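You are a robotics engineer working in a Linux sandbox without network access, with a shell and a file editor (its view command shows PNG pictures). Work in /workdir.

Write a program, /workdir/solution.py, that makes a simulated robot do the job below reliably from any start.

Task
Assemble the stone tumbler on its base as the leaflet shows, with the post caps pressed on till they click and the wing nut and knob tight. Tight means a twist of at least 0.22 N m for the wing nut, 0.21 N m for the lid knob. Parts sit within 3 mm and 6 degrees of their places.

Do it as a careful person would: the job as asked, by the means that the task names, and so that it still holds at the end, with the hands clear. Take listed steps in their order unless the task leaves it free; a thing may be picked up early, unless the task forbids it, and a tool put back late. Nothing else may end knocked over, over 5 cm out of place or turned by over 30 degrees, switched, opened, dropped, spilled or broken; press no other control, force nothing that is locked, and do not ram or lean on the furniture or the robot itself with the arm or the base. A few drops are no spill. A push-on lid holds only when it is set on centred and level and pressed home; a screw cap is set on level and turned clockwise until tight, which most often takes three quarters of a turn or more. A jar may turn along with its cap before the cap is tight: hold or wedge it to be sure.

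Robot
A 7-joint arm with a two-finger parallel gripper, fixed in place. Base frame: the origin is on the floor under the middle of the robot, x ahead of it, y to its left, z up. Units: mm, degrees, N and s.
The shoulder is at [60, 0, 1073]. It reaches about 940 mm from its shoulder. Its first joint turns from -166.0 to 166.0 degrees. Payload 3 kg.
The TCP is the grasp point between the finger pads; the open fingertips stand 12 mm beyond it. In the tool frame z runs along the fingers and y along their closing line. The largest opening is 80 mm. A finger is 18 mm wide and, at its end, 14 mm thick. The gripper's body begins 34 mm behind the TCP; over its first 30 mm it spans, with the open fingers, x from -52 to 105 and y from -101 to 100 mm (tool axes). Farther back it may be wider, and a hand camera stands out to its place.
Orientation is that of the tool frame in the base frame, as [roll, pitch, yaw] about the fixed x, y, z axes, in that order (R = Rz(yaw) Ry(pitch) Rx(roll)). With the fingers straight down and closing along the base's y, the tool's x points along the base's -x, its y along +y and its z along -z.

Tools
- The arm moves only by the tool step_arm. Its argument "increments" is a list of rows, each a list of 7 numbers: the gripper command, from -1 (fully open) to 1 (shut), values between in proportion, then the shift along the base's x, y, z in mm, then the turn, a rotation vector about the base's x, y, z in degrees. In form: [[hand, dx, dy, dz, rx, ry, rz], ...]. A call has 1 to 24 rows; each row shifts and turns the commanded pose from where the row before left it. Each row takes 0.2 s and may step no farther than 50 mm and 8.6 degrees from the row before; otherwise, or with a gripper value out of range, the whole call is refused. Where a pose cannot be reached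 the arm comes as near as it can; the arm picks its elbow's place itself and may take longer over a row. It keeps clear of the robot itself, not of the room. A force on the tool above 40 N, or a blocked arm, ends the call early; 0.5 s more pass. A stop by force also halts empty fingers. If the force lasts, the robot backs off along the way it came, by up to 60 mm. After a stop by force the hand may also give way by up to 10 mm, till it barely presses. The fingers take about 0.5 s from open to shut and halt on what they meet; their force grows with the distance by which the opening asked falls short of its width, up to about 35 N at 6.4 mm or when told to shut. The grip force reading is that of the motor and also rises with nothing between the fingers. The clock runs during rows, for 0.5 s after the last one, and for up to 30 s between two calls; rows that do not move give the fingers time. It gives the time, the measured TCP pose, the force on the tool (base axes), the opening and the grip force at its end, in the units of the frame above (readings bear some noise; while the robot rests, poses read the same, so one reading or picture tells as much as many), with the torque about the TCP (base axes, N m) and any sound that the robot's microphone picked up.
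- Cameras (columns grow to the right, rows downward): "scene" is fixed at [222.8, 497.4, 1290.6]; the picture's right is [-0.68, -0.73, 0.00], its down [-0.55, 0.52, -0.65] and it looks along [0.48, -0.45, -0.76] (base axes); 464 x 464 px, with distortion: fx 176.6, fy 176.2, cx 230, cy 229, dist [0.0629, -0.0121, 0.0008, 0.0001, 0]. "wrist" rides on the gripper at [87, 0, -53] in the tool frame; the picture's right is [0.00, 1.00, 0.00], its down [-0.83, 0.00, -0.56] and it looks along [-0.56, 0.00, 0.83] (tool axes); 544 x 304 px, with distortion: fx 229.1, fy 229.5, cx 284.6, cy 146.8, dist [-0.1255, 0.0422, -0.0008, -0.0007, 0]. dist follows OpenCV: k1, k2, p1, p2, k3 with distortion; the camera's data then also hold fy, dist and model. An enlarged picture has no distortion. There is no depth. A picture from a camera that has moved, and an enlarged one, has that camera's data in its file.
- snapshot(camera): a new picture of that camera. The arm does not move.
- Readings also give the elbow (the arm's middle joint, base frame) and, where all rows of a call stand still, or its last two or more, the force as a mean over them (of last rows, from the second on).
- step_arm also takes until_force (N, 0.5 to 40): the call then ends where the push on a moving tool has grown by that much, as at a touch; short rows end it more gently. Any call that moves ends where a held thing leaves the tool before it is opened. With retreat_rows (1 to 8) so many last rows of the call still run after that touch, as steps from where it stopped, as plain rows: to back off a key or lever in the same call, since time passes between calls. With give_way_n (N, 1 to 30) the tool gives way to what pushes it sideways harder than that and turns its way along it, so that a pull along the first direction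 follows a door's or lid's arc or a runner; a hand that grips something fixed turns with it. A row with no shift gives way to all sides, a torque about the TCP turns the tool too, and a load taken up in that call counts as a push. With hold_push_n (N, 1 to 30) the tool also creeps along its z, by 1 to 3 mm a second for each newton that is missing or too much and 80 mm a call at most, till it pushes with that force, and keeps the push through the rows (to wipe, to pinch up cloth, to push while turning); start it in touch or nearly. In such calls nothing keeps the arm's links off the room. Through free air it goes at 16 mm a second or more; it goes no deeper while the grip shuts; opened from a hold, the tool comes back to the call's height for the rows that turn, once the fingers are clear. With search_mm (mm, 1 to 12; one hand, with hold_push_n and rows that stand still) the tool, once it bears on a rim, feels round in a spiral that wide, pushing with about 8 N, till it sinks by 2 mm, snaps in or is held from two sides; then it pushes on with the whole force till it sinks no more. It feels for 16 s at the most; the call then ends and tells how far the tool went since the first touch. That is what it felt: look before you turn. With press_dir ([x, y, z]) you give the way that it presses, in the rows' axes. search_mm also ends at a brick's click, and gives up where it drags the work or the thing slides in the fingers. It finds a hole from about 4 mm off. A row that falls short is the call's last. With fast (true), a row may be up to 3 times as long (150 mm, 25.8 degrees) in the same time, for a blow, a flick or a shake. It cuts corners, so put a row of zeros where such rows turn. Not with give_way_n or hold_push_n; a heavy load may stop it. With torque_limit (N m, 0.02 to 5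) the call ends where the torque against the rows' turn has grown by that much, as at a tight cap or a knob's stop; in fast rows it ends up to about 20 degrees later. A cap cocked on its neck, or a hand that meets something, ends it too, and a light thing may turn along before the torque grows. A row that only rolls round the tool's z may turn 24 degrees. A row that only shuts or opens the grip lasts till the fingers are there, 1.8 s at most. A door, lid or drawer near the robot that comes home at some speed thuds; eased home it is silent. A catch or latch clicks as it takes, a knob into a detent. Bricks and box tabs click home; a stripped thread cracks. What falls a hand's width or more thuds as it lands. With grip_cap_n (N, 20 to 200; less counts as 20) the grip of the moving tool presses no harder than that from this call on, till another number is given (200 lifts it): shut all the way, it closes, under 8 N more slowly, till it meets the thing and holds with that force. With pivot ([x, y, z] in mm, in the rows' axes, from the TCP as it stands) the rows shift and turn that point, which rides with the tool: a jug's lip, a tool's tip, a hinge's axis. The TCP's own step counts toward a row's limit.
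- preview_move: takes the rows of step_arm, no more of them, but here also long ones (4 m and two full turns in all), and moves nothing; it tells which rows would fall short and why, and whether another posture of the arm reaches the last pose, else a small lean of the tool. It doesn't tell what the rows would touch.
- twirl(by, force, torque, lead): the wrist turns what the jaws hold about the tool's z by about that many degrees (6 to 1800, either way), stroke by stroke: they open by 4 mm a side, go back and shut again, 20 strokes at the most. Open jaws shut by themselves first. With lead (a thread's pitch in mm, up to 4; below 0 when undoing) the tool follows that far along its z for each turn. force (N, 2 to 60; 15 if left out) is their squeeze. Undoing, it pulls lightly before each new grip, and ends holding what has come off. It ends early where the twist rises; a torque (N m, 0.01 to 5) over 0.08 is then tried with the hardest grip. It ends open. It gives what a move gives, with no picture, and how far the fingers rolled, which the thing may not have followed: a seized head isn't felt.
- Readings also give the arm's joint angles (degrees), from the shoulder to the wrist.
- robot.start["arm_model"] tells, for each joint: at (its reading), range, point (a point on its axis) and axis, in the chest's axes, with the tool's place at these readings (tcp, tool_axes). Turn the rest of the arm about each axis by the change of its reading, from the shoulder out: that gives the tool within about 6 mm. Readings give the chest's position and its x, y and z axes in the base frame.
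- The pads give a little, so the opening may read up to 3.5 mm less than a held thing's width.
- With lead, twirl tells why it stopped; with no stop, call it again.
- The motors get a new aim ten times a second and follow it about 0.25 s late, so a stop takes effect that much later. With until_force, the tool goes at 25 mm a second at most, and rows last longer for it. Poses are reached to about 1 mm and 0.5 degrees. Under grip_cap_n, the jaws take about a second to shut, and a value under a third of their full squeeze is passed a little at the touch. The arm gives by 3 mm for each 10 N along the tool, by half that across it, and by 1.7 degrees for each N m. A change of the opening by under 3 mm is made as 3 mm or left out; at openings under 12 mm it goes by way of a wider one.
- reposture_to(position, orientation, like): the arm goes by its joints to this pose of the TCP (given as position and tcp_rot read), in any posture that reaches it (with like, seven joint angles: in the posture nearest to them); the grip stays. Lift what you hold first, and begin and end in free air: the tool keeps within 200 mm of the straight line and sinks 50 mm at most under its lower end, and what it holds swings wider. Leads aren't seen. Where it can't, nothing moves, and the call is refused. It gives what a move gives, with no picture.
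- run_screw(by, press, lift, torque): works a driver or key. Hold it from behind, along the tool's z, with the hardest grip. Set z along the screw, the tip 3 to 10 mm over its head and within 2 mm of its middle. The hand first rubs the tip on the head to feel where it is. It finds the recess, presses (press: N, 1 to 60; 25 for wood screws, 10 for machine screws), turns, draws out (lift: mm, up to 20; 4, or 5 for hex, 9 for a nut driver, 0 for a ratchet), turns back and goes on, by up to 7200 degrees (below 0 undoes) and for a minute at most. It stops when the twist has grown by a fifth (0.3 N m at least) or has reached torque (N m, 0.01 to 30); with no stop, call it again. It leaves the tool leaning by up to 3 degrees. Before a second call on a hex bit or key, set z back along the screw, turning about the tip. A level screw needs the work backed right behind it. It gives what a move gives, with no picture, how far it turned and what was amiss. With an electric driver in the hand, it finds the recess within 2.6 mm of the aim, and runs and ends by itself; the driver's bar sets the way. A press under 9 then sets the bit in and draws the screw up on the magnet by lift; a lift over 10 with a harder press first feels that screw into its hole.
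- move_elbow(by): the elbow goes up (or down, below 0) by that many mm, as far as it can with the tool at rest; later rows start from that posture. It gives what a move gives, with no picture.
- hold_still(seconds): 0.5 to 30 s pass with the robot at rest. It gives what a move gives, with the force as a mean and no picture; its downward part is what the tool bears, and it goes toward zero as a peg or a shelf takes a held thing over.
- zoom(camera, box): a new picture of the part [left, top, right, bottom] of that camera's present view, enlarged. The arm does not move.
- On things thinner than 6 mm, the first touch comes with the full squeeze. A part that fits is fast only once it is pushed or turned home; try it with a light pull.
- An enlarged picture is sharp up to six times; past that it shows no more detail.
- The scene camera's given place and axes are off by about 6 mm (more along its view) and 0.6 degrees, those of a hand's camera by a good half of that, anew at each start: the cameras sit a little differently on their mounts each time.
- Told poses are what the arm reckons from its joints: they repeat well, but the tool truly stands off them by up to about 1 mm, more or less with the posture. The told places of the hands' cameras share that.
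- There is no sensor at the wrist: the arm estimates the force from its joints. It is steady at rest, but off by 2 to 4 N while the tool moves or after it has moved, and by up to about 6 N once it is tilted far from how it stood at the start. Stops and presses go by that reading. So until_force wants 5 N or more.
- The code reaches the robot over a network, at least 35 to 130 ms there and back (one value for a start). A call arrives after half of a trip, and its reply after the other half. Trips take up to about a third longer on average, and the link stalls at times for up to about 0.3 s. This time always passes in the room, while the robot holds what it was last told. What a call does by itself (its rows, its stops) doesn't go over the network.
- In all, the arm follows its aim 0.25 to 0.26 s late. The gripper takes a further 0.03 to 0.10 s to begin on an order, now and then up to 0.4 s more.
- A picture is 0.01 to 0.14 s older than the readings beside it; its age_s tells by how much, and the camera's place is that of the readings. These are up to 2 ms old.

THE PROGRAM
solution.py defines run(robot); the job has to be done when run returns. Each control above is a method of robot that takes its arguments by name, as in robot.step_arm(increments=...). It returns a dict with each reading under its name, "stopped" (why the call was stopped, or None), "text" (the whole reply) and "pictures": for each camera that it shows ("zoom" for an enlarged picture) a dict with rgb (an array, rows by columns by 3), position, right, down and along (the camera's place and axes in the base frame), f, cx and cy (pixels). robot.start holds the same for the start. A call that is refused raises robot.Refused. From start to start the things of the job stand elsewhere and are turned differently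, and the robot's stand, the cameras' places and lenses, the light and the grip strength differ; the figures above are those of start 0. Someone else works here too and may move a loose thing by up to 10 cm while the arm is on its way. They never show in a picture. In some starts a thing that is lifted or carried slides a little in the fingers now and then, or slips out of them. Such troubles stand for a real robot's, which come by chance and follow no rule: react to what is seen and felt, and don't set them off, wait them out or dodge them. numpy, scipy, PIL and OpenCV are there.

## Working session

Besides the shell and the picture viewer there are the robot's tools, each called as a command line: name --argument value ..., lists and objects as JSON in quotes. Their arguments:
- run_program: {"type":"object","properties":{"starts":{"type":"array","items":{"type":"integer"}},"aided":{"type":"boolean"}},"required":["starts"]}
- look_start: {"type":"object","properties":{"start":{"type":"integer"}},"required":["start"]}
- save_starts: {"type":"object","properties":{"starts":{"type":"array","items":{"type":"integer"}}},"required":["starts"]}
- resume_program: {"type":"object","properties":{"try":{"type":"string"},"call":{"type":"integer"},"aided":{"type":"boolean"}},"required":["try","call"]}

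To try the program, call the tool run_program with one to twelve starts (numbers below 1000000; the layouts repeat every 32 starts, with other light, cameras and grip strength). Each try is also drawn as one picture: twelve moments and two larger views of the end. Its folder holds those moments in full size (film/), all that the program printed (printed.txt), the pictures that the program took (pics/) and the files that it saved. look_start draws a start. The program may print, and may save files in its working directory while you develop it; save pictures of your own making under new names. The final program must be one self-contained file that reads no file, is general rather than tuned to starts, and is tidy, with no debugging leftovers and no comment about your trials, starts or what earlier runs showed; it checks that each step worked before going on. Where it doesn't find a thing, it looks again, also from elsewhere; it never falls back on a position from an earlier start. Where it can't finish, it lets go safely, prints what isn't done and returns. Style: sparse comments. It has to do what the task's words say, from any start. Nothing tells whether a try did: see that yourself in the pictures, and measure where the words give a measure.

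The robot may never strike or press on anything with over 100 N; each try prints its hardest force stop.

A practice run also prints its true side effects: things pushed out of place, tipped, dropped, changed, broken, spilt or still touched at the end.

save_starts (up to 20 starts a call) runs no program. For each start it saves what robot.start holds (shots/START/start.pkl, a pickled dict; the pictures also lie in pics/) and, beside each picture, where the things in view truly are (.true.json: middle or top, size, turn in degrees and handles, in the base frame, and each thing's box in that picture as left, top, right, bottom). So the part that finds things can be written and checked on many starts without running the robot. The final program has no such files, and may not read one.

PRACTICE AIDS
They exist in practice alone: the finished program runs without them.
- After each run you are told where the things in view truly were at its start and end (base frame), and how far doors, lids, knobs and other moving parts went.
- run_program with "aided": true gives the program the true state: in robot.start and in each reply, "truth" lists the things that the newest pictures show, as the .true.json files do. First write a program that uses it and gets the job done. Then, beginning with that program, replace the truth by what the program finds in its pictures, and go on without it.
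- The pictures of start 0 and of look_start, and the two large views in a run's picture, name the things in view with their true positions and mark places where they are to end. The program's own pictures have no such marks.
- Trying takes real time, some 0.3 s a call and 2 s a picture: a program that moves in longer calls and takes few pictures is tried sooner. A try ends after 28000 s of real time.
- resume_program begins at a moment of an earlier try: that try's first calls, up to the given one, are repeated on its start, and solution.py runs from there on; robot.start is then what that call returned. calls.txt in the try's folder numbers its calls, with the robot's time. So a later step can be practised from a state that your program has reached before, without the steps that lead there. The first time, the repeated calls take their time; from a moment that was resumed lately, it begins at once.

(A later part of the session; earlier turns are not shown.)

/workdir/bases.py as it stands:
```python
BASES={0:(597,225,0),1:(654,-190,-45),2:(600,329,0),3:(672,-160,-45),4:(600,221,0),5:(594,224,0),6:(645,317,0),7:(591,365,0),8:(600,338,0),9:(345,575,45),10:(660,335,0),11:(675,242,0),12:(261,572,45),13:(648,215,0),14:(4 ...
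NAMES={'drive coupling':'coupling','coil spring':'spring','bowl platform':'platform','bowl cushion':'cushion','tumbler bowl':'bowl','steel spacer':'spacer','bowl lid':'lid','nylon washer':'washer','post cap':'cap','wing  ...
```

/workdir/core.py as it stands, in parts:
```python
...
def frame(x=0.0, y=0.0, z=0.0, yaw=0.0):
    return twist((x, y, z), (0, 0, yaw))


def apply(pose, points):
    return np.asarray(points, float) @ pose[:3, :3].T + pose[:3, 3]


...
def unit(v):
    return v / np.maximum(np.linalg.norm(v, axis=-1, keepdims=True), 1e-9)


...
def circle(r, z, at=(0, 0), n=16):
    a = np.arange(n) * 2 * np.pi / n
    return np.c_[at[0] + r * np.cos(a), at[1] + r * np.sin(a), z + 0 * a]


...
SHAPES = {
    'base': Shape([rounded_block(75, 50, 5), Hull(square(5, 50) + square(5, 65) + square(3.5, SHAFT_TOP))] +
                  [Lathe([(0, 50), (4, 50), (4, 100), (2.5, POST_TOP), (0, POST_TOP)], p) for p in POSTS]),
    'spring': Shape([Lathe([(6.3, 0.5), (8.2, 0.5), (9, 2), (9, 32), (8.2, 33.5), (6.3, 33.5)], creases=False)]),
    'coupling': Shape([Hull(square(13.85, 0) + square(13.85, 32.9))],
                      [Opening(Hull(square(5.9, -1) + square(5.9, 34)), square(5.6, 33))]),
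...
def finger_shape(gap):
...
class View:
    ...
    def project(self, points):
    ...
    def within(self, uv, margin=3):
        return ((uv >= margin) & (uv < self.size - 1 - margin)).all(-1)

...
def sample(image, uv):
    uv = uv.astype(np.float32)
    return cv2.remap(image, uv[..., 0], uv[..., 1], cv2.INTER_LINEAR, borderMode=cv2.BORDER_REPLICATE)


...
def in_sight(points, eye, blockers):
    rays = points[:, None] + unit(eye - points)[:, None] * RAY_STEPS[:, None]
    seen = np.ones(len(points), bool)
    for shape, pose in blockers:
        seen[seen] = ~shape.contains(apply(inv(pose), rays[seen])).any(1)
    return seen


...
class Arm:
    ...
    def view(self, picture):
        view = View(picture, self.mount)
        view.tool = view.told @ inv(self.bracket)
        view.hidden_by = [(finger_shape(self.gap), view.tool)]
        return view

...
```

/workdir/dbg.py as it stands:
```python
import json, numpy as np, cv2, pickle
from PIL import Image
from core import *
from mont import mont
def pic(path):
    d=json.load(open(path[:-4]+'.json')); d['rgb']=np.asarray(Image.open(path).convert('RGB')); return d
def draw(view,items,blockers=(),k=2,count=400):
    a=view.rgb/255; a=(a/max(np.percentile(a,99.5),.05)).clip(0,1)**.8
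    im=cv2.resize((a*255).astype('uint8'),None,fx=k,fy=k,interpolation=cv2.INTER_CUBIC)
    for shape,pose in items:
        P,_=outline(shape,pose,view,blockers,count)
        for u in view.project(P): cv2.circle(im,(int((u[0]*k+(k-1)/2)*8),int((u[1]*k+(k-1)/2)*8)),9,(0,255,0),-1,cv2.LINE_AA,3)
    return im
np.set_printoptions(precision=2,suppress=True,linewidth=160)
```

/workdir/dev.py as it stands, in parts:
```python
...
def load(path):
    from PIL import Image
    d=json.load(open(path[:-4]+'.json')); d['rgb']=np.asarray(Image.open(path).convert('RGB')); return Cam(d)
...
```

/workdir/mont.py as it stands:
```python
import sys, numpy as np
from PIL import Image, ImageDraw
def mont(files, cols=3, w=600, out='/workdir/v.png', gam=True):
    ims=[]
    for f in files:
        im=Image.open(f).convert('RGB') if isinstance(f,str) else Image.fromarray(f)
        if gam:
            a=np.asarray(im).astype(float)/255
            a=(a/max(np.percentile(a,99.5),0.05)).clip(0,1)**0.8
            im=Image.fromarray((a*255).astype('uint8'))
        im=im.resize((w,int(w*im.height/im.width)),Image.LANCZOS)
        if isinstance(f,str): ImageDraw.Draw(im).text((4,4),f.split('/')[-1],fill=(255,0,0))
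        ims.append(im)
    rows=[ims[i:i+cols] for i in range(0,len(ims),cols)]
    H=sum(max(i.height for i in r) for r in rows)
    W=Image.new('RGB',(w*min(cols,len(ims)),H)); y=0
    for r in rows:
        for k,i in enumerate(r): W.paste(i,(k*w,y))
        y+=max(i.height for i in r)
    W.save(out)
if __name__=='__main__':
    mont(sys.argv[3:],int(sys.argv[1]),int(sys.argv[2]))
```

View /workdir/v.png

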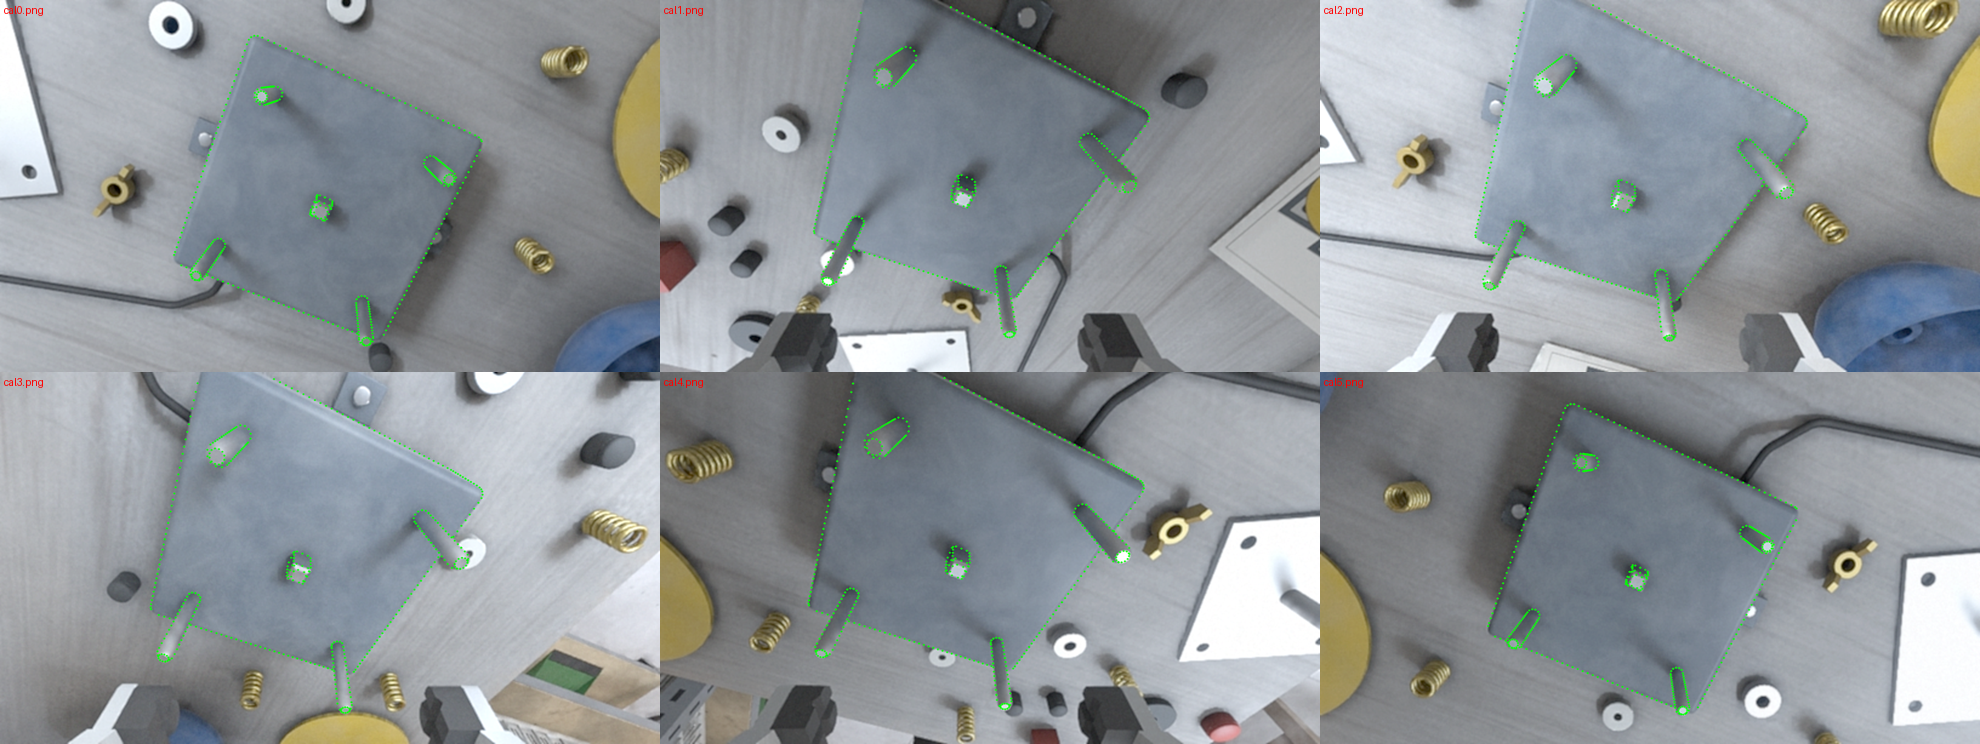

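run_program --starts '[3,5,6,9,11,14,15]' --aided true

```text
start 3: the program ran to its end; ended at 72 s after 50 calls; force stops 0; side effects: none; picture: runs/026_start3/film.png
truly, at the start (base frame, mm): drive coupling middle [824.0, -184.0, 746.0], turned -94.0 degrees; coil spring middle [569.0, -122.0, 747.0], turned -164.0 degrees; coil spring middle [806.0, -255.0, 747.0], turned -153.0 degrees; coil spring middle [567.0, -305.0, 747.0], turned 158.0 degrees; coil spring middle [566.0, -11.0, 747.0], turned 134.0 degrees; bowl platform middle [541.0, -429.0, 794.0], turned -48.0 degrees; bowl cushion middle [330.0, -240.0, 735.0], turned -95.0 degrees; tumbler bowl middle [891.0, -53.0, 767.0], turned -37.0 degrees; steel spacer middle [518.0, -245.0, 735.0], turned -38.0 degrees; bowl lid middle [739.0, 54.0, 744.0], turned -133.0 degrees; nylon washer middle [519.0, -170.0, 735.0], turned -145.0 degrees; post cap middle [591.0, 33.0, 740.0], turned 59.0 degrees; post cap middle [686.0, -295.0, 740.0], turned 109.0 degrees; post cap middle [466.0, -142.0, 740.0], turned 72.0 degrees; post cap middle [455.0, -310.0, 740.0], turned 22.0 degrees; wing nut middle [628.0, -44.0, 739.0], turned -30.0 degrees
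truly, at the end (base frame, mm): drive coupling middle [824.0, -184.0, 746.0], turned -94.0 degrees; coil spring middle [569.0, -122.0, 747.0], turned -164.0 degrees; coil spring middle [806.0, -255.0, 747.0], turned -153.0 degrees; coil spring middle [567.0, -305.0, 747.0], turned 158.0 degrees; coil spring middle [566.0, -11.0, 747.0], turned 134.0 degrees; bowl platform middle [541.0, -429.0, 794.0], turned -48.0 degrees; bowl cushion middle [330.0, -240.0, 735.0], turned -95.0 degrees; tumbler bowl middle [891.0, -53.0, 767.0], turned -37.0 degrees; steel spacer middle [518.0, -245.0, 735.0], turned -38.0 degrees; bowl lid middle [739.0, 54.0, 744.0], turned -133.0 degrees; nylon washer middle [519.0, -170.0, 735.0], turned -145.0 degrees; post cap middle [591.0, 33.0, 740.0], turned 59.0 degrees; post cap middle [686.0, -295.0, 740.0], turned 109.0 degrees; post cap middle [466.0, -142.0, 740.0], turned 72.0 degrees; post cap middle [455.0, -310.0, 740.0], turned 22.0 degrees; wing nut middle [628.0, -44.0, 739.0], turned -30.0 degrees
[ 672. -159.  730.    0.    0.   45.] 0.39 [ 689.5  -145.06  736.65    0.      0.     45.22] 0.47 0.64
[ 750. -102.  730.    0.    0.   18.] 0.19 [756.45 -91.   733.37   0.    -0.    28.74] 0.11 0.15
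[ 240. -348.  730.    0.    0.   48.] 0.17 [ 209.18 -318.35  722.94   -0.      0.     46.88] 0.16 0.25
wrist [ 686.32 -157.14  730.     -0.      0.    -44.9 ] 0.4666463737172058 0.5198738041862041
cal [  -0.57   -2.55    3.42   -0.64    0.03    0.16  688.17 -157.67  728.36  -44.91] 2.1802431236038524 0.851776462625533
cal [  -0.57   -2.57    3.44   -0.64    0.03    0.16  688.17 -157.67  728.34  -44.91] 2.1928944866407227 0.8555887619654265
16 things 71.7

start 5: the program ran to its end; ended at 70 s after 50 calls; force stops 0; side effects: none; picture: runs/026_start5/film.png
truly, at the start (base frame, mm): drive coupling middle [775.0, 210.0, 746.0], turned 96.0 degrees; coil spring middle [501.0, 362.0, 747.0], turned -132.0 degrees; coil spring middle [741.0, 254.0, 747.0], turned -86.0 degrees; coil spring middle [684.0, 109.0, 747.0], turned -136.0 degrees; coil spring middle [727.0, 196.0, 747.0], turned -52.0 degrees; bowl platform middle [645.0, -65.0, 794.0], turned 176.0 degrees; bowl cushion middle [513.0, -31.0, 735.0], turned 5.0 degrees; tumbler bowl middle [692.0, 411.0, 767.0], turned 65.0 degrees; steel spacer middle [499.0, 84.0, 735.0], turned -111.0 degrees; bowl lid middle [452.0, 556.0, 744.0], turned -98.0 degrees; nylon washer middle [415.0, 318.0, 735.0], turned -85.0 degrees; post cap middle [558.0, 350.0, 740.0], turned 46.0 degrees; post cap middle [410.0, 197.0, 740.0], turned 161.0 degrees; post cap middle [458.0, 229.0, 740.0], turned -144.0 degrees; post cap middle [398.0, 19.0, 740.0], turned -121.0 degrees; wing nut middle [437.0, -52.0, 739.0], turned -147.0 degrees
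truly, at the end (base frame, mm): drive coupling middle [775.0, 210.0, 746.0], turned 96.0 degrees; coil spring middle [501.0, 362.0, 747.0], turned -132.0 degrees; coil spring middle [741.0, 254.0, 747.0], turned -86.0 degrees; coil spring middle [684.0, 109.0, 747.0], turned -136.0 degrees; bowl platform middle [645.0, -65.0, 794.0], turned 176.0 degrees; tumbler bowl middle [692.0, 411.0, 767.0], turned 65.0 degrees; steel spacer middle [499.0, 84.0, 735.0], turned -111.0 degrees; bowl lid middle [452.0, 556.0, 744.0], turned -98.0 degrees; nylon washer middle [415.0, 318.0, 735.0], turned -85.0 degrees; post cap middle [558.0, 350.0, 740.0], turned 46.0 degrees; post cap middle [410.0, 197.0, 740.0], turned 161.0 degrees; post cap middle [458.0, 229.0, 740.0], turned -144.0 degrees
[288. 279. 730.   0.   0.   0.] 0.36 [280.16 277.98 723.33   0.     0.    -0.42] 0.25 0.28
[594. 225. 730.   0.   0.   0.] 0.31 [602.79 217.82 718.23   0.    -0.    -0.66] 0.39 0.66
[285. 411. 730.   0.   0.  87.] 0.25 [297.16 415.3  731.94   0.    -0.    80.65] 0.15 0.18
wrist [593.92 222.79 730.     0.     0.    -0.41] 0.28980135520779055 0.4141664726725165
cal [  1.77   0.93  10.36  -0.34   0.15   0.05 598.95 225.65 728.79   0.27] 2.6979918132837923 1.1193282452087752
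cal [  1.77   0.91  10.38  -0.35   0.15   0.04 598.96 225.66 728.77   0.27] 2.6550471118809402 1.1241787951748456
16 things 69.9

start 6: the program ran to its end; ended at 73 s after 51 calls; force stops 0; side effects: none; picture: runs/026_start6/film.png
truly, at the start (base frame, mm): drive coupling middle [538.0, 363.0, 746.0], turned -7.0 degrees; coil spring middle [818.0, 342.0, 747.0], turned 180.0 degrees; coil spring middle [787.0, 285.0, 747.0], turned 41.0 degrees; coil spring middle [571.0, 434.0, 747.0], turned -128.0 degrees; coil spring middle [578.0, 199.0, 747.0], turned 9.0 degrees; bowl platform middle [746.0, 77.0, 794.0], turned 102.0 degrees; bowl cushion middle [534.0, 82.0, 735.0], turned -102.0 degrees; tumbler bowl middle [683.0, 585.0, 767.0], turned -90.0 degrees; steel spacer middle [628.0, 162.0, 735.0], turned -61.0 degrees; bowl lid middle [499.0, 657.0, 744.0], turned -12.0 degrees; nylon washer middle [526.0, 153.0, 735.0], turned 151.0 degrees; post cap middle [530.0, 467.0, 740.0], turned 8.0 degrees; post cap middle [524.0, 287.0, 740.0], turned -48.0 degrees; post cap middle [482.0, 19.0, 740.0], turned 66.0 degrees; post cap middle [606.0, 78.0, 740.0], turned -171.0 degrees; wing nut middle [444.0, 205.0, 739.0], turned -35.0 degrees
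truly, at the end (base frame, mm): drive coupling middle [538.0, 363.0, 746.0], turned -7.0 degrees; coil spring middle [571.0, 434.0, 747.0], turned -128.0 degrees; coil spring middle [578.0, 199.0, 747.0], turned 9.0 degrees; bowl platform middle [746.0, 77.0, 794.0], turned 102.0 degrees; bowl cushion middle [534.0, 82.0, 735.0], turned -102.0 degrees; tumbler bowl middle [683.0, 585.0, 767.0], turned -90.0 degrees; steel spacer middle [628.0, 162.0, 735.0], turned -61.0 degrees; bowl lid middle [499.0, 657.0, 744.0], turned -12.0 degrees; nylon washer middle [526.0, 153.0, 735.0], turned 151.0 degrees; post cap middle [530.0, 467.0, 740.0], turned 8.0 degrees; post cap middle [524.0, 287.0, 740.0], turned -48.0 degrees; post cap middle [606.0, 78.0, 740.0], turned -171.0 degrees; wing nut middle [444.0, 205.0, 739.0], turned -35.0 degrees; lid knob middle [455.0, 288.0, 739.0], turned -51.0 degrees
[645. 318. 730.   0.   0.   0.] 0.61 [644.06 318.43 722.79  -0.     0.     0.06] 0.63 0.86
[315. 762. 730.   0.   0.   0.] 0.15 [299.56 735.38 727.99   0.     0.     1.61] 0.12 0.22
[687. 237. 730.   0.   0.  12.] 0.15 [671.01 254.75 735.76  -0.    -0.     2.46] 0.14 0.2
wrist [649.47 325.15 730.    -0.     0.    -0.15] 0.41885128206569155 0.5287491823493575
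cal [ -1.64  -2.26  -3.57  -0.12   0.23  -0.15 647.83 324.04 729.5   -0.13] 2.8926529277324757 0.8208693688263311
cal [ -1.64  -2.26  -3.57  -0.12   0.23  -0.14 647.83 324.04 729.5   -0.13] 2.8866306917531075 0.8217921666506403
17 things 73.1

start 9: the program ran to its end; ended at 73 s after 50 calls; force stops 0; side effects: none; picture: runs/026_start9/film.png
truly, at the start (base frame, mm): drive coupling middle [295.0, 412.0, 746.0], turned -101.0 degrees; coil spring middle [415.0, 452.0, 747.0], turned -10.0 degrees; coil spring middle [471.0, 518.0, 747.0], turned 24.0 degrees; coil spring middle [429.0, 645.0, 747.0], turned -152.0 degrees; coil spring middle [319.0, 297.0, 747.0], turned -78.0 degrees; bowl platform middle [573.0, 447.0, 794.0], turned -34.0 degrees; bowl cushion middle [399.0, 725.0, 735.0], turned -145.0 degrees; tumbler bowl middle [191.0, 837.0, 767.0], turned -119.0 degrees; steel spacer middle [261.0, 369.0, 735.0], turned -36.0 degrees; bowl lid middle [39.0, 679.0, 744.0], turned 24.0 degrees; nylon washer middle [429.0, 293.0, 735.0], turned 35.0 degrees; post cap middle [128.0, 568.0, 740.0], turned -145.0 degrees; post cap middle [194.0, 476.0, 740.0], turned 28.0 degrees; post cap middle [350.0, 438.0, 740.0], turned 127.0 degrees; post cap middle [293.0, 334.0, 740.0], turned -93.0 degrees; wing nut middle [452.0, 356.0, 739.0], turned 85.0 degrees
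truly, at the end (base frame, mm): drive coupling middle [295.0, 412.0, 746.0], turned -101.0 degrees; coil spring middle [415.0, 452.0, 747.0], turned -10.0 degrees; coil spring middle [471.0, 518.0, 747.0], turned 24.0 degrees; bowl platform middle [573.0, 447.0, 794.0], turned -34.0 degrees; bowl cushion middle [399.0, 725.0, 735.0], turned -145.0 degrees; tumbler bowl middle [191.0, 837.0, 767.0], turned -119.0 degrees; steel spacer middle [261.0, 369.0, 735.0], turned -36.0 degrees; bowl lid middle [39.0, 679.0, 744.0], turned 24.0 degrees; post cap middle [128.0, 568.0, 740.0], turned -145.0 degrees; post cap middle [194.0, 476.0, 740.0], turned 28.0 degrees; post cap middle [350.0, 438.0, 740.0], turned 127.0 degrees; post cap middle [293.0, 334.0, 740.0], turned -93.0 degrees
[345. 576. 730.   0.   0.  45.] 0.53 [345.92 579.02 730.25  -0.    -0.    44.67] 0.52 0.84
[438. 546. 730.   0.   0.  51.] 0.18 [418.85 519.46 725.39  -0.    -0.    55.53] 0.18 0.28
[ 78. 399. 730.   0.   0.  42.] 0.14 [ 73.37 399.25 733.77   0.     0.    48.37] 0.19 0.18
wrist [338.45 579.47 730.     0.     0.    44.43] 0.28630824486064704 0.49177985298182053
cal [  3.69  -0.16   6.89   0.25   0.34  -0.46 334.52 582.32 729.76  45.03] 1.7408000137575796 0.7329614384829338
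cal [  3.69  -0.16   6.89   0.25   0.34  -0.46 334.53 582.32 729.76  45.04] 1.760593754630326 0.7346137170220735
16 things 72.6

start 11: the program ran to its end; ended at 70 s after 50 calls; force stops 0; side effects: none; picture: runs/026_start11/film.png
truly, at the start (base frame, mm): drive coupling middle [568.0, 192.0, 746.0], turned -17.0 degrees; coil spring middle [514.0, 172.0, 747.0], turned -77.0 degrees; coil spring middle [547.0, 5.0, 747.0], turned 42.0 degrees; coil spring middle [478.0, 8.0, 747.0], turned 34.0 degrees; bowl platform middle [776.0, -16.0, 794.0], turned 172.0 degrees; bowl cushion middle [611.0, 8.0, 735.0], turned -88.0 degrees; tumbler bowl middle [768.0, 483.0, 767.0], turned 68.0 degrees; steel spacer middle [656.0, 168.0, 735.0], turned -125.0 degrees; bowl lid middle [549.0, 524.0, 744.0], turned -84.0 degrees; nylon washer middle [754.0, 128.0, 735.0], turned 64.0 degrees; post cap middle [597.0, 118.0, 740.0], turned 103.0 degrees; post cap middle [641.0, 115.0, 740.0], turned 126.0 degrees; post cap middle [571.0, -51.0, 740.0], turned -30.0 degrees; post cap middle [798.0, 165.0, 740.0], turned -88.0 degrees; wing nut middle [532.0, 265.0, 739.0], turned -70.0 degrees; lid knob middle [809.0, 99.0, 739.0], turned 7.0 degrees
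truly, at the end (base frame, mm): drive coupling middle [568.0, 192.0, 746.0], turned -17.0 degrees; coil spring middle [806.0, 347.0, 747.0], turned -18.0 degrees; coil spring middle [514.0, 172.0, 747.0], turned -77.0 degrees; coil spring middle [547.0, 5.0, 747.0], turned 42.0 degrees; coil spring middle [478.0, 8.0, 747.0], turned 34.0 degrees; bowl platform middle [776.0, -16.0, 794.0], turned 172.0 degrees; bowl cushion middle [611.0, 8.0, 735.0], turned -88.0 degrees; tumbler bowl middle [768.0, 483.0, 767.0], turned 68.0 degrees; steel spacer middle [656.0, 168.0, 735.0], turned -125.0 degrees; bowl lid middle [549.0, 524.0, 744.0], turned -84.0 degrees; nylon washer middle [754.0, 128.0, 735.0], turned 64.0 degrees; post cap middle [597.0, 118.0, 740.0], turned 103.0 degrees; post cap middle [641.0, 115.0, 740.0], turned 126.0 degrees; post cap middle [571.0, -51.0, 740.0], turned -30.0 degrees; wing nut middle [532.0, 265.0, 739.0], turned -70.0 degrees; lid knob middle [809.0, 99.0, 739.0], turned 7.0 degrees
[675. 240. 730.   0.   0.  87.] 0.35 [678.11 287.9  729.49   0.     0.    90.44] 0.45 0.57
[ 69. 585. 730.   0.   0.  18.] 0.18 [ 38.87 541.29 724.98   0.     0.    20.61] 0.17 0.27
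[669. 330. 730.   0.   0.   6.] 0.18 [677.93 286.9  730.02  -0.     0.     0.38] 0.51 0.6
wrist [697.95 275.54 730.     0.     0.    -0.15] 0.335658566085885 0.51962318404936
cal [ -0.7   -2.23   1.89  -0.05  -0.03  -0.35 697.44 274.92 728.16   0.05] 1.8433104098679678 0.7289800435758349
cal [ -0.7   -2.24   1.9   -0.05  -0.03  -0.35 697.44 274.92 728.15   0.05] 1.8546325063795166 0.7293863794571362
17 things 69.5

start 14: the program ran to its end; ended at 69 s after 50 calls; force stops 0; side effects: none; picture: runs/026_start14/film.png
truly, at the start (base frame, mm): drive coupling middle [587.0, 441.0, 746.0], turned 35.0 degrees; coil spring middle [335.0, 242.0, 747.0], turned 169.0 degrees; coil spring middle [383.0, 356.0, 747.0], turned -6.0 degrees; coil spring middle [459.0, 208.0, 747.0], turned -42.0 degrees; coil spring middle [662.0, 263.0, 747.0], turned -94.0 degrees; bowl platform middle [548.0, 80.0, 794.0], turned 73.0 degrees; bowl cushion middle [320.0, 180.0, 735.0], turned 74.0 degrees; tumbler bowl middle [587.0, 593.0, 767.0], turned -88.0 degrees; steel spacer middle [292.0, 356.0, 735.0], turned 94.0 degrees; bowl lid middle [416.0, 588.0, 744.0], turned -87.0 degrees; nylon washer middle [383.0, 153.0, 735.0], turned -16.0 degrees; post cap middle [381.0, 395.0, 740.0], turned -44.0 degrees; post cap middle [605.0, 338.0, 740.0], turned 24.0 degrees; post cap middle [470.0, 467.0, 740.0], turned 141.0 degrees; post cap middle [311.0, 117.0, 740.0], turned 20.0 degrees; wing nut middle [393.0, 211.0, 739.0], turned 22.0 degrees
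truly, at the end (base frame, mm): drive coupling middle [587.0, 441.0, 746.0], turned 35.0 degrees; coil spring middle [335.0, 242.0, 747.0], turned 169.0 degrees; coil spring middle [383.0, 356.0, 747.0], turned -6.0 degrees; coil spring middle [459.0, 208.0, 747.0], turned -42.0 degrees; bowl platform middle [548.0, 80.0, 794.0], turned 73.0 degrees; bowl cushion middle [320.0, 180.0, 735.0], turned 74.0 degrees; tumbler bowl middle [587.0, 593.0, 767.0], turned -88.0 degrees; steel spacer middle [292.0, 356.0, 735.0], turned 94.0 degrees; bowl lid middle [416.0, 588.0, 744.0], turned -87.0 degrees; nylon washer middle [383.0, 153.0, 735.0], turned -16.0 degrees; post cap middle [381.0, 395.0, 740.0], turned -44.0 degrees; post cap middle [470.0, 467.0, 740.0], turned 141.0 degrees; wing nut middle [393.0, 211.0, 739.0], turned 22.0 degrees; lid knob middle [292.0, -18.0, 739.0], turned 32.0 degrees
[492. 327. 730.   0.   0.   0.] 0.57 [491.63 323.08 728.87  -0.     0.    -0.42] 0.51 0.77
[528. 240. 730.   0.   0.  78.] 0.14 [498.95 260.67 727.89  -0.     0.    67.52] 0.15 0.21
[-45. 627. 730.   0.   0.  87.] 0.14 [ -5.41 643.94 727.72  -0.     0.    94.39] 0.24 0.26
wrist [503.33 328.28 730.     0.    -0.     0.06] 0.40537796575116264 0.6192015115452284
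cal [ -0.38  -4.96  -0.     0.06   0.07   0.07 499.08 325.28 729.27   0.05] 2.3451102233672128 0.7753152507564618
cal [ -0.38  -4.96   0.     0.06   0.07   0.07 499.08 325.28 729.27   0.05] 2.3473428605157043 0.7749958643364036
17 things 69.0

start 15: the program ran to its end; ended at 74 s after 50 calls; force stops 0; side effects: none; picture: runs/026_start15/film.png
truly, at the start (base frame, mm): drive coupling middle [562.0, 130.0, 746.0], turned -93.0 degrees; coil spring middle [824.0, 138.0, 747.0], turned 52.0 degrees; coil spring middle [567.0, 33.0, 747.0], turned -64.0 degrees; coil spring middle [794.0, 192.0, 747.0], turned 158.0 degrees; coil spring middle [572.0, -51.0, 747.0], turned -15.0 degrees; bowl platform middle [761.0, -60.0, 794.0], turned 127.0 degrees; bowl cushion middle [491.0, 97.0, 735.0], turned 68.0 degrees; tumbler bowl middle [776.0, 326.0, 767.0], turned -174.0 degrees; steel spacer middle [623.0, -85.0, 735.0], turned 166.0 degrees; bowl lid middle [540.0, 354.0, 744.0], turned 51.0 degrees; nylon washer middle [623.0, 2.0, 735.0], turned 160.0 degrees; post cap middle [670.0, 334.0, 740.0], turned -5.0 degrees; post cap middle [506.0, 157.0, 740.0], turned 176.0 degrees; post cap middle [479.0, -143.0, 740.0], turned -147.0 degrees; post cap middle [537.0, -4.0, 740.0], turned 93.0 degrees; wing nut middle [547.0, -175.0, 739.0], turned 77.0 degrees
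truly, at the end (base frame, mm): drive coupling middle [562.0, 130.0, 746.0], turned -93.0 degrees; coil spring middle [824.0, 138.0, 747.0], turned 52.0 degrees; coil spring middle [567.0, 33.0, 747.0], turned -64.0 degrees; coil spring middle [794.0, 192.0, 747.0], turned 158.0 degrees; coil spring middle [572.0, -51.0, 747.0], turned -15.0 degrees; bowl platform middle [761.0, -60.0, 794.0], turned 127.0 degrees; bowl cushion middle [491.0, 97.0, 735.0], turned 68.0 degrees; tumbler bowl middle [776.0, 326.0, 767.0], turned -174.0 degrees; steel spacer middle [623.0, -85.0, 735.0], turned 166.0 degrees; bowl lid middle [540.0, 354.0, 744.0], turned 51.0 degrees; nylon washer middle [623.0, 2.0, 735.0], turned 160.0 degrees; post cap middle [670.0, 334.0, 740.0], turned -5.0 degrees; post cap middle [506.0, 157.0, 740.0], turned 176.0 degrees; post cap middle [537.0, -4.0, 740.0], turned 93.0 degrees
[705. 114. 730.   0.   0.   0.] 0.42 [700.19 117.45 728.96  -0.     0.    -0.05] 0.47 0.69
[372. 471. 730.   0.   0.   0.] 0.29 [370.31 444.98 731.43   0.     0.    -0.03] 0.17 0.3
[372. 567. 730.   0.   0.   0.] 0.25 [370.34 581.84 730.18  -0.    -0.     0.02] 0.17 0.29
wrist [693.86 123.72 730.     0.     0.     0.09] 0.4402100865887113 0.5603662375836992
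cal [  0.93   3.69   4.17   0.02  -0.05   0.07 698.38 125.74 728.89   0.  ] 1.9574075231522543 0.6707832291542505
cal [  0.93   3.69   4.17   0.02  -0.05   0.07 698.38 125.74 728.89   0.  ] 1.948604866255416 0.6703873034412018
17 things 73.1
```

```bash
cd /workdir; mkdir -p data; for s in 0 1; do cp runs/025_start$s/data.pkl data/$s.pkl; done; for s in 3 5 6 9 11 14 15; do cp runs/026_start$s/data.pkl data/$s.pkl; done
python3 - <<'E'
from dbg import *
d=pickle.load(open('data/11.pkl','rb'))
print([v.size for v in d['survey'][0]],[v.focal for v in d['survey'][0]])
mont([s[0].rgb for s in d['survey']],4,500)
E
```

```text
[array([544, 304]), array([544, 307]), array([544, 307])] [array([229.1, 229.5]), array([269.5, 269.5]), array([269.6, 269.6])]
```

View /workdir/v.png

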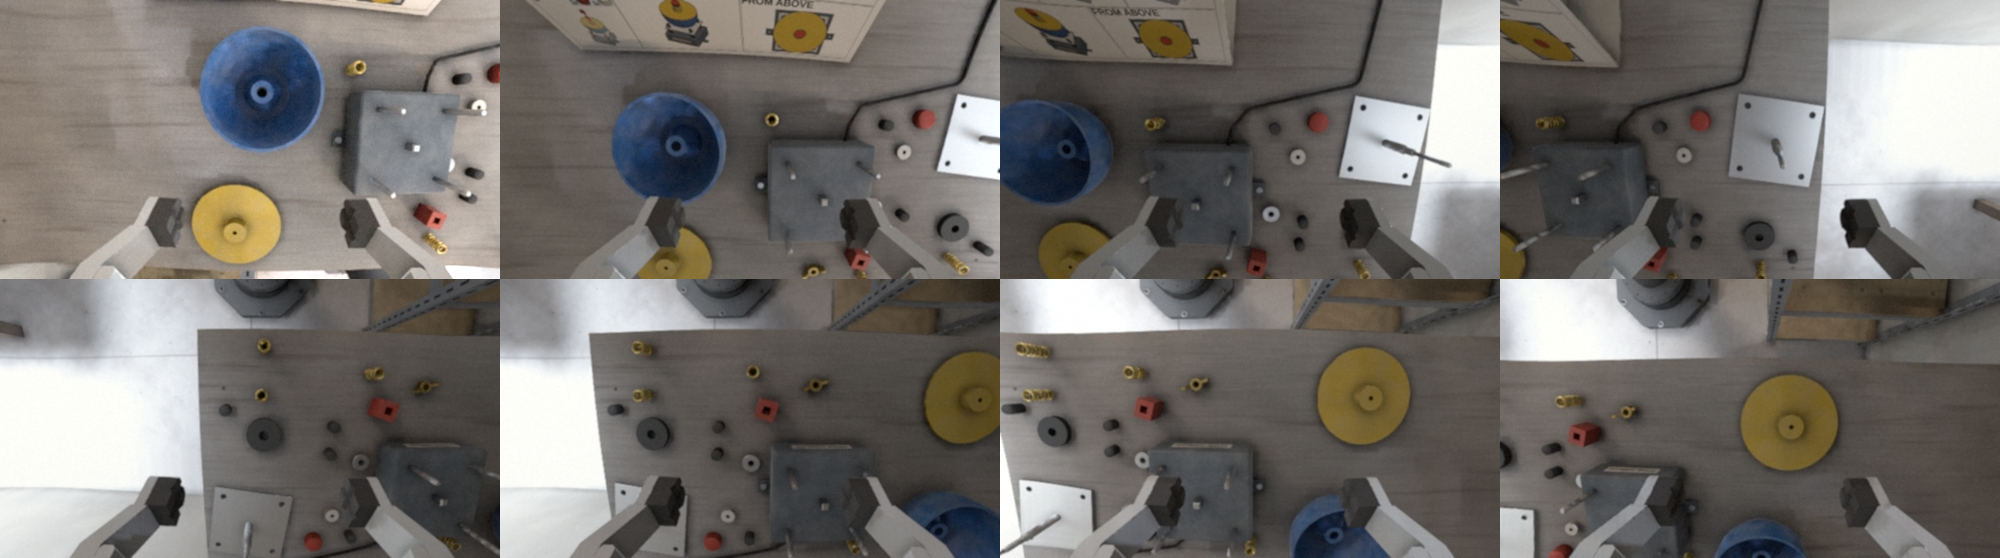

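```bash
cd /workdir; cat > load.py <<'E'
from dbg import *
from bases import NAMES
STARTS=[0,1,3,5,6,9,11,14,15]
def load(s):
    d=pickle.load(open(f'/workdir/data/{s}.pkl','rb'))
    for vv in d['survey']:
        for v in vv: v.hidden_by=[(finger_shape(80),v.tool)]
    d['views']=[vv[0] for vv in d['survey']]
    d['parts']=[(NAMES[t['name']],frame(*t['centre'][:2],d['B'][2,3],t['yaw'])) for t in d['truth']]
    return d
E
cat > t5.py <<'E'
from load import *
F={'coupling':(33,8,13),'spring':(32,5,9),'platform':(4,20,60),'cushion':(10,10,25),'bowl':(75,20,72),'spacer':(10,7,13),'lid':(10,25,70),'washer':(10,5,11),'cap':(19,0,7),'nut':(12,6,9),'knob':(17,0,13)}
st={k:[] for k in F}
for s in STARTS:
    d=load(s); bl=[(SHAPES['base'],d['B'])]+[(SHAPES[k],p) for k,p in d['parts'] if k in('bowl','platform')]
    for v in d['views']:
        for k,p in d['parts']:
            z,r0,r1=F[k]; P=apply(p,np.vstack([circle(r,z+.5) for r in np.linspace(r0,r1,4)])); uv=v.project(P)
            if not v.within(uv,10).all() or in_sight(P,v.eye,[b for b in bl+v.hidden_by if b[1] is not p]).mean()<.9: continue
            if unit(v.eye-p[:3,3])[2]<.75: continue
            R=max(r1*2.5,30); Q=apply(p,np.vstack([circle(r,z,n=40) for r in np.linspace(r1*1.3,R,6)])); q=v.project(Q); q=q[v.within(q)]
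            st[k].append(np.r_[np.median(sample(v.tones,uv[None])[0],0)-np.median(sample(v.tones,q[None])[0],0),np.median(sample(v.tones,uv[None])[0],0)[1:]])
for k,a in st.items():
    a=np.array(a); print(k,len(a),'lo',np.percentile(a,3,0),'med',np.median(a,0),'hi',np.percentile(a,97,0))
E
python3 t5.py
```

```text
coupling 30 lo [-0.26  0.34  0.    0.34 -0.05] med [-0.06  0.67  0.07  0.71  0.05] hi [0.3  0.75 0.1  0.84 0.16]
spring 135 lo [-0.35  0.06  0.21  0.04  0.19] med [-0.1   0.1   0.42  0.1   0.41] hi [0.25 0.12 0.49 0.18 0.52]
platform 26 lo [-0.43 -0.05 -0.05 -0.06 -0.09] med [ 0.38 -0.02 -0.01 -0.02 -0.04] hi [0.9  0.03 0.06 0.   0.  ]
cushion 27 lo [-0.65 -0.04 -0.03 -0.08 -0.11] med [-0.56 -0.04 -0.03 -0.05 -0.06] hi [-0.46 -0.03 -0.02 -0.    0.  ]
bowl 19 lo [-0.98 -0.39 -0.48 -0.4  -0.53] med [-0.59 -0.36 -0.45 -0.33 -0.44] hi [-0.35 -0.32 -0.42 -0.27 -0.38]
spacer 36 lo [-0.23 -0.06 -0.06 -0.06 -0.08] med [ 0.21 -0.02 -0.02 -0.02 -0.04] hi [0.56 0.01 0.06 0.04 0.05]
lid 23 lo [-0.05  0.1   0.41  0.08  0.39] med [0.02 0.15 0.73 0.16 0.73] hi [0.13 0.16 0.77 0.24 0.81]
washer 38 lo [ 0.31 -0.03  0.   -0.05 -0.06] med [ 0.39 -0.01  0.02 -0.01 -0.01] hi [ 0.49 -0.    0.04  0.04  0.05]
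cap 132 lo [-0.61 -0.06 -0.05 -0.08 -0.11] med [-0.48 -0.03 -0.03 -0.04 -0.05] hi [-0.04 -0.   -0.    0.05  0.04]
nut 30 lo [-0.46 -0.    0.    0.01 -0.01] med [-0.07  0.11  0.38  0.1   0.35] hi [0.25 0.14 0.44 0.18 0.48]
knob 12 lo [-0.37  0.47  0.01  0.47 -0.01] med [-0.24  0.7   0.06  0.75  0.05] hi [-0.09  0.87  0.12  0.91  0.14]
```

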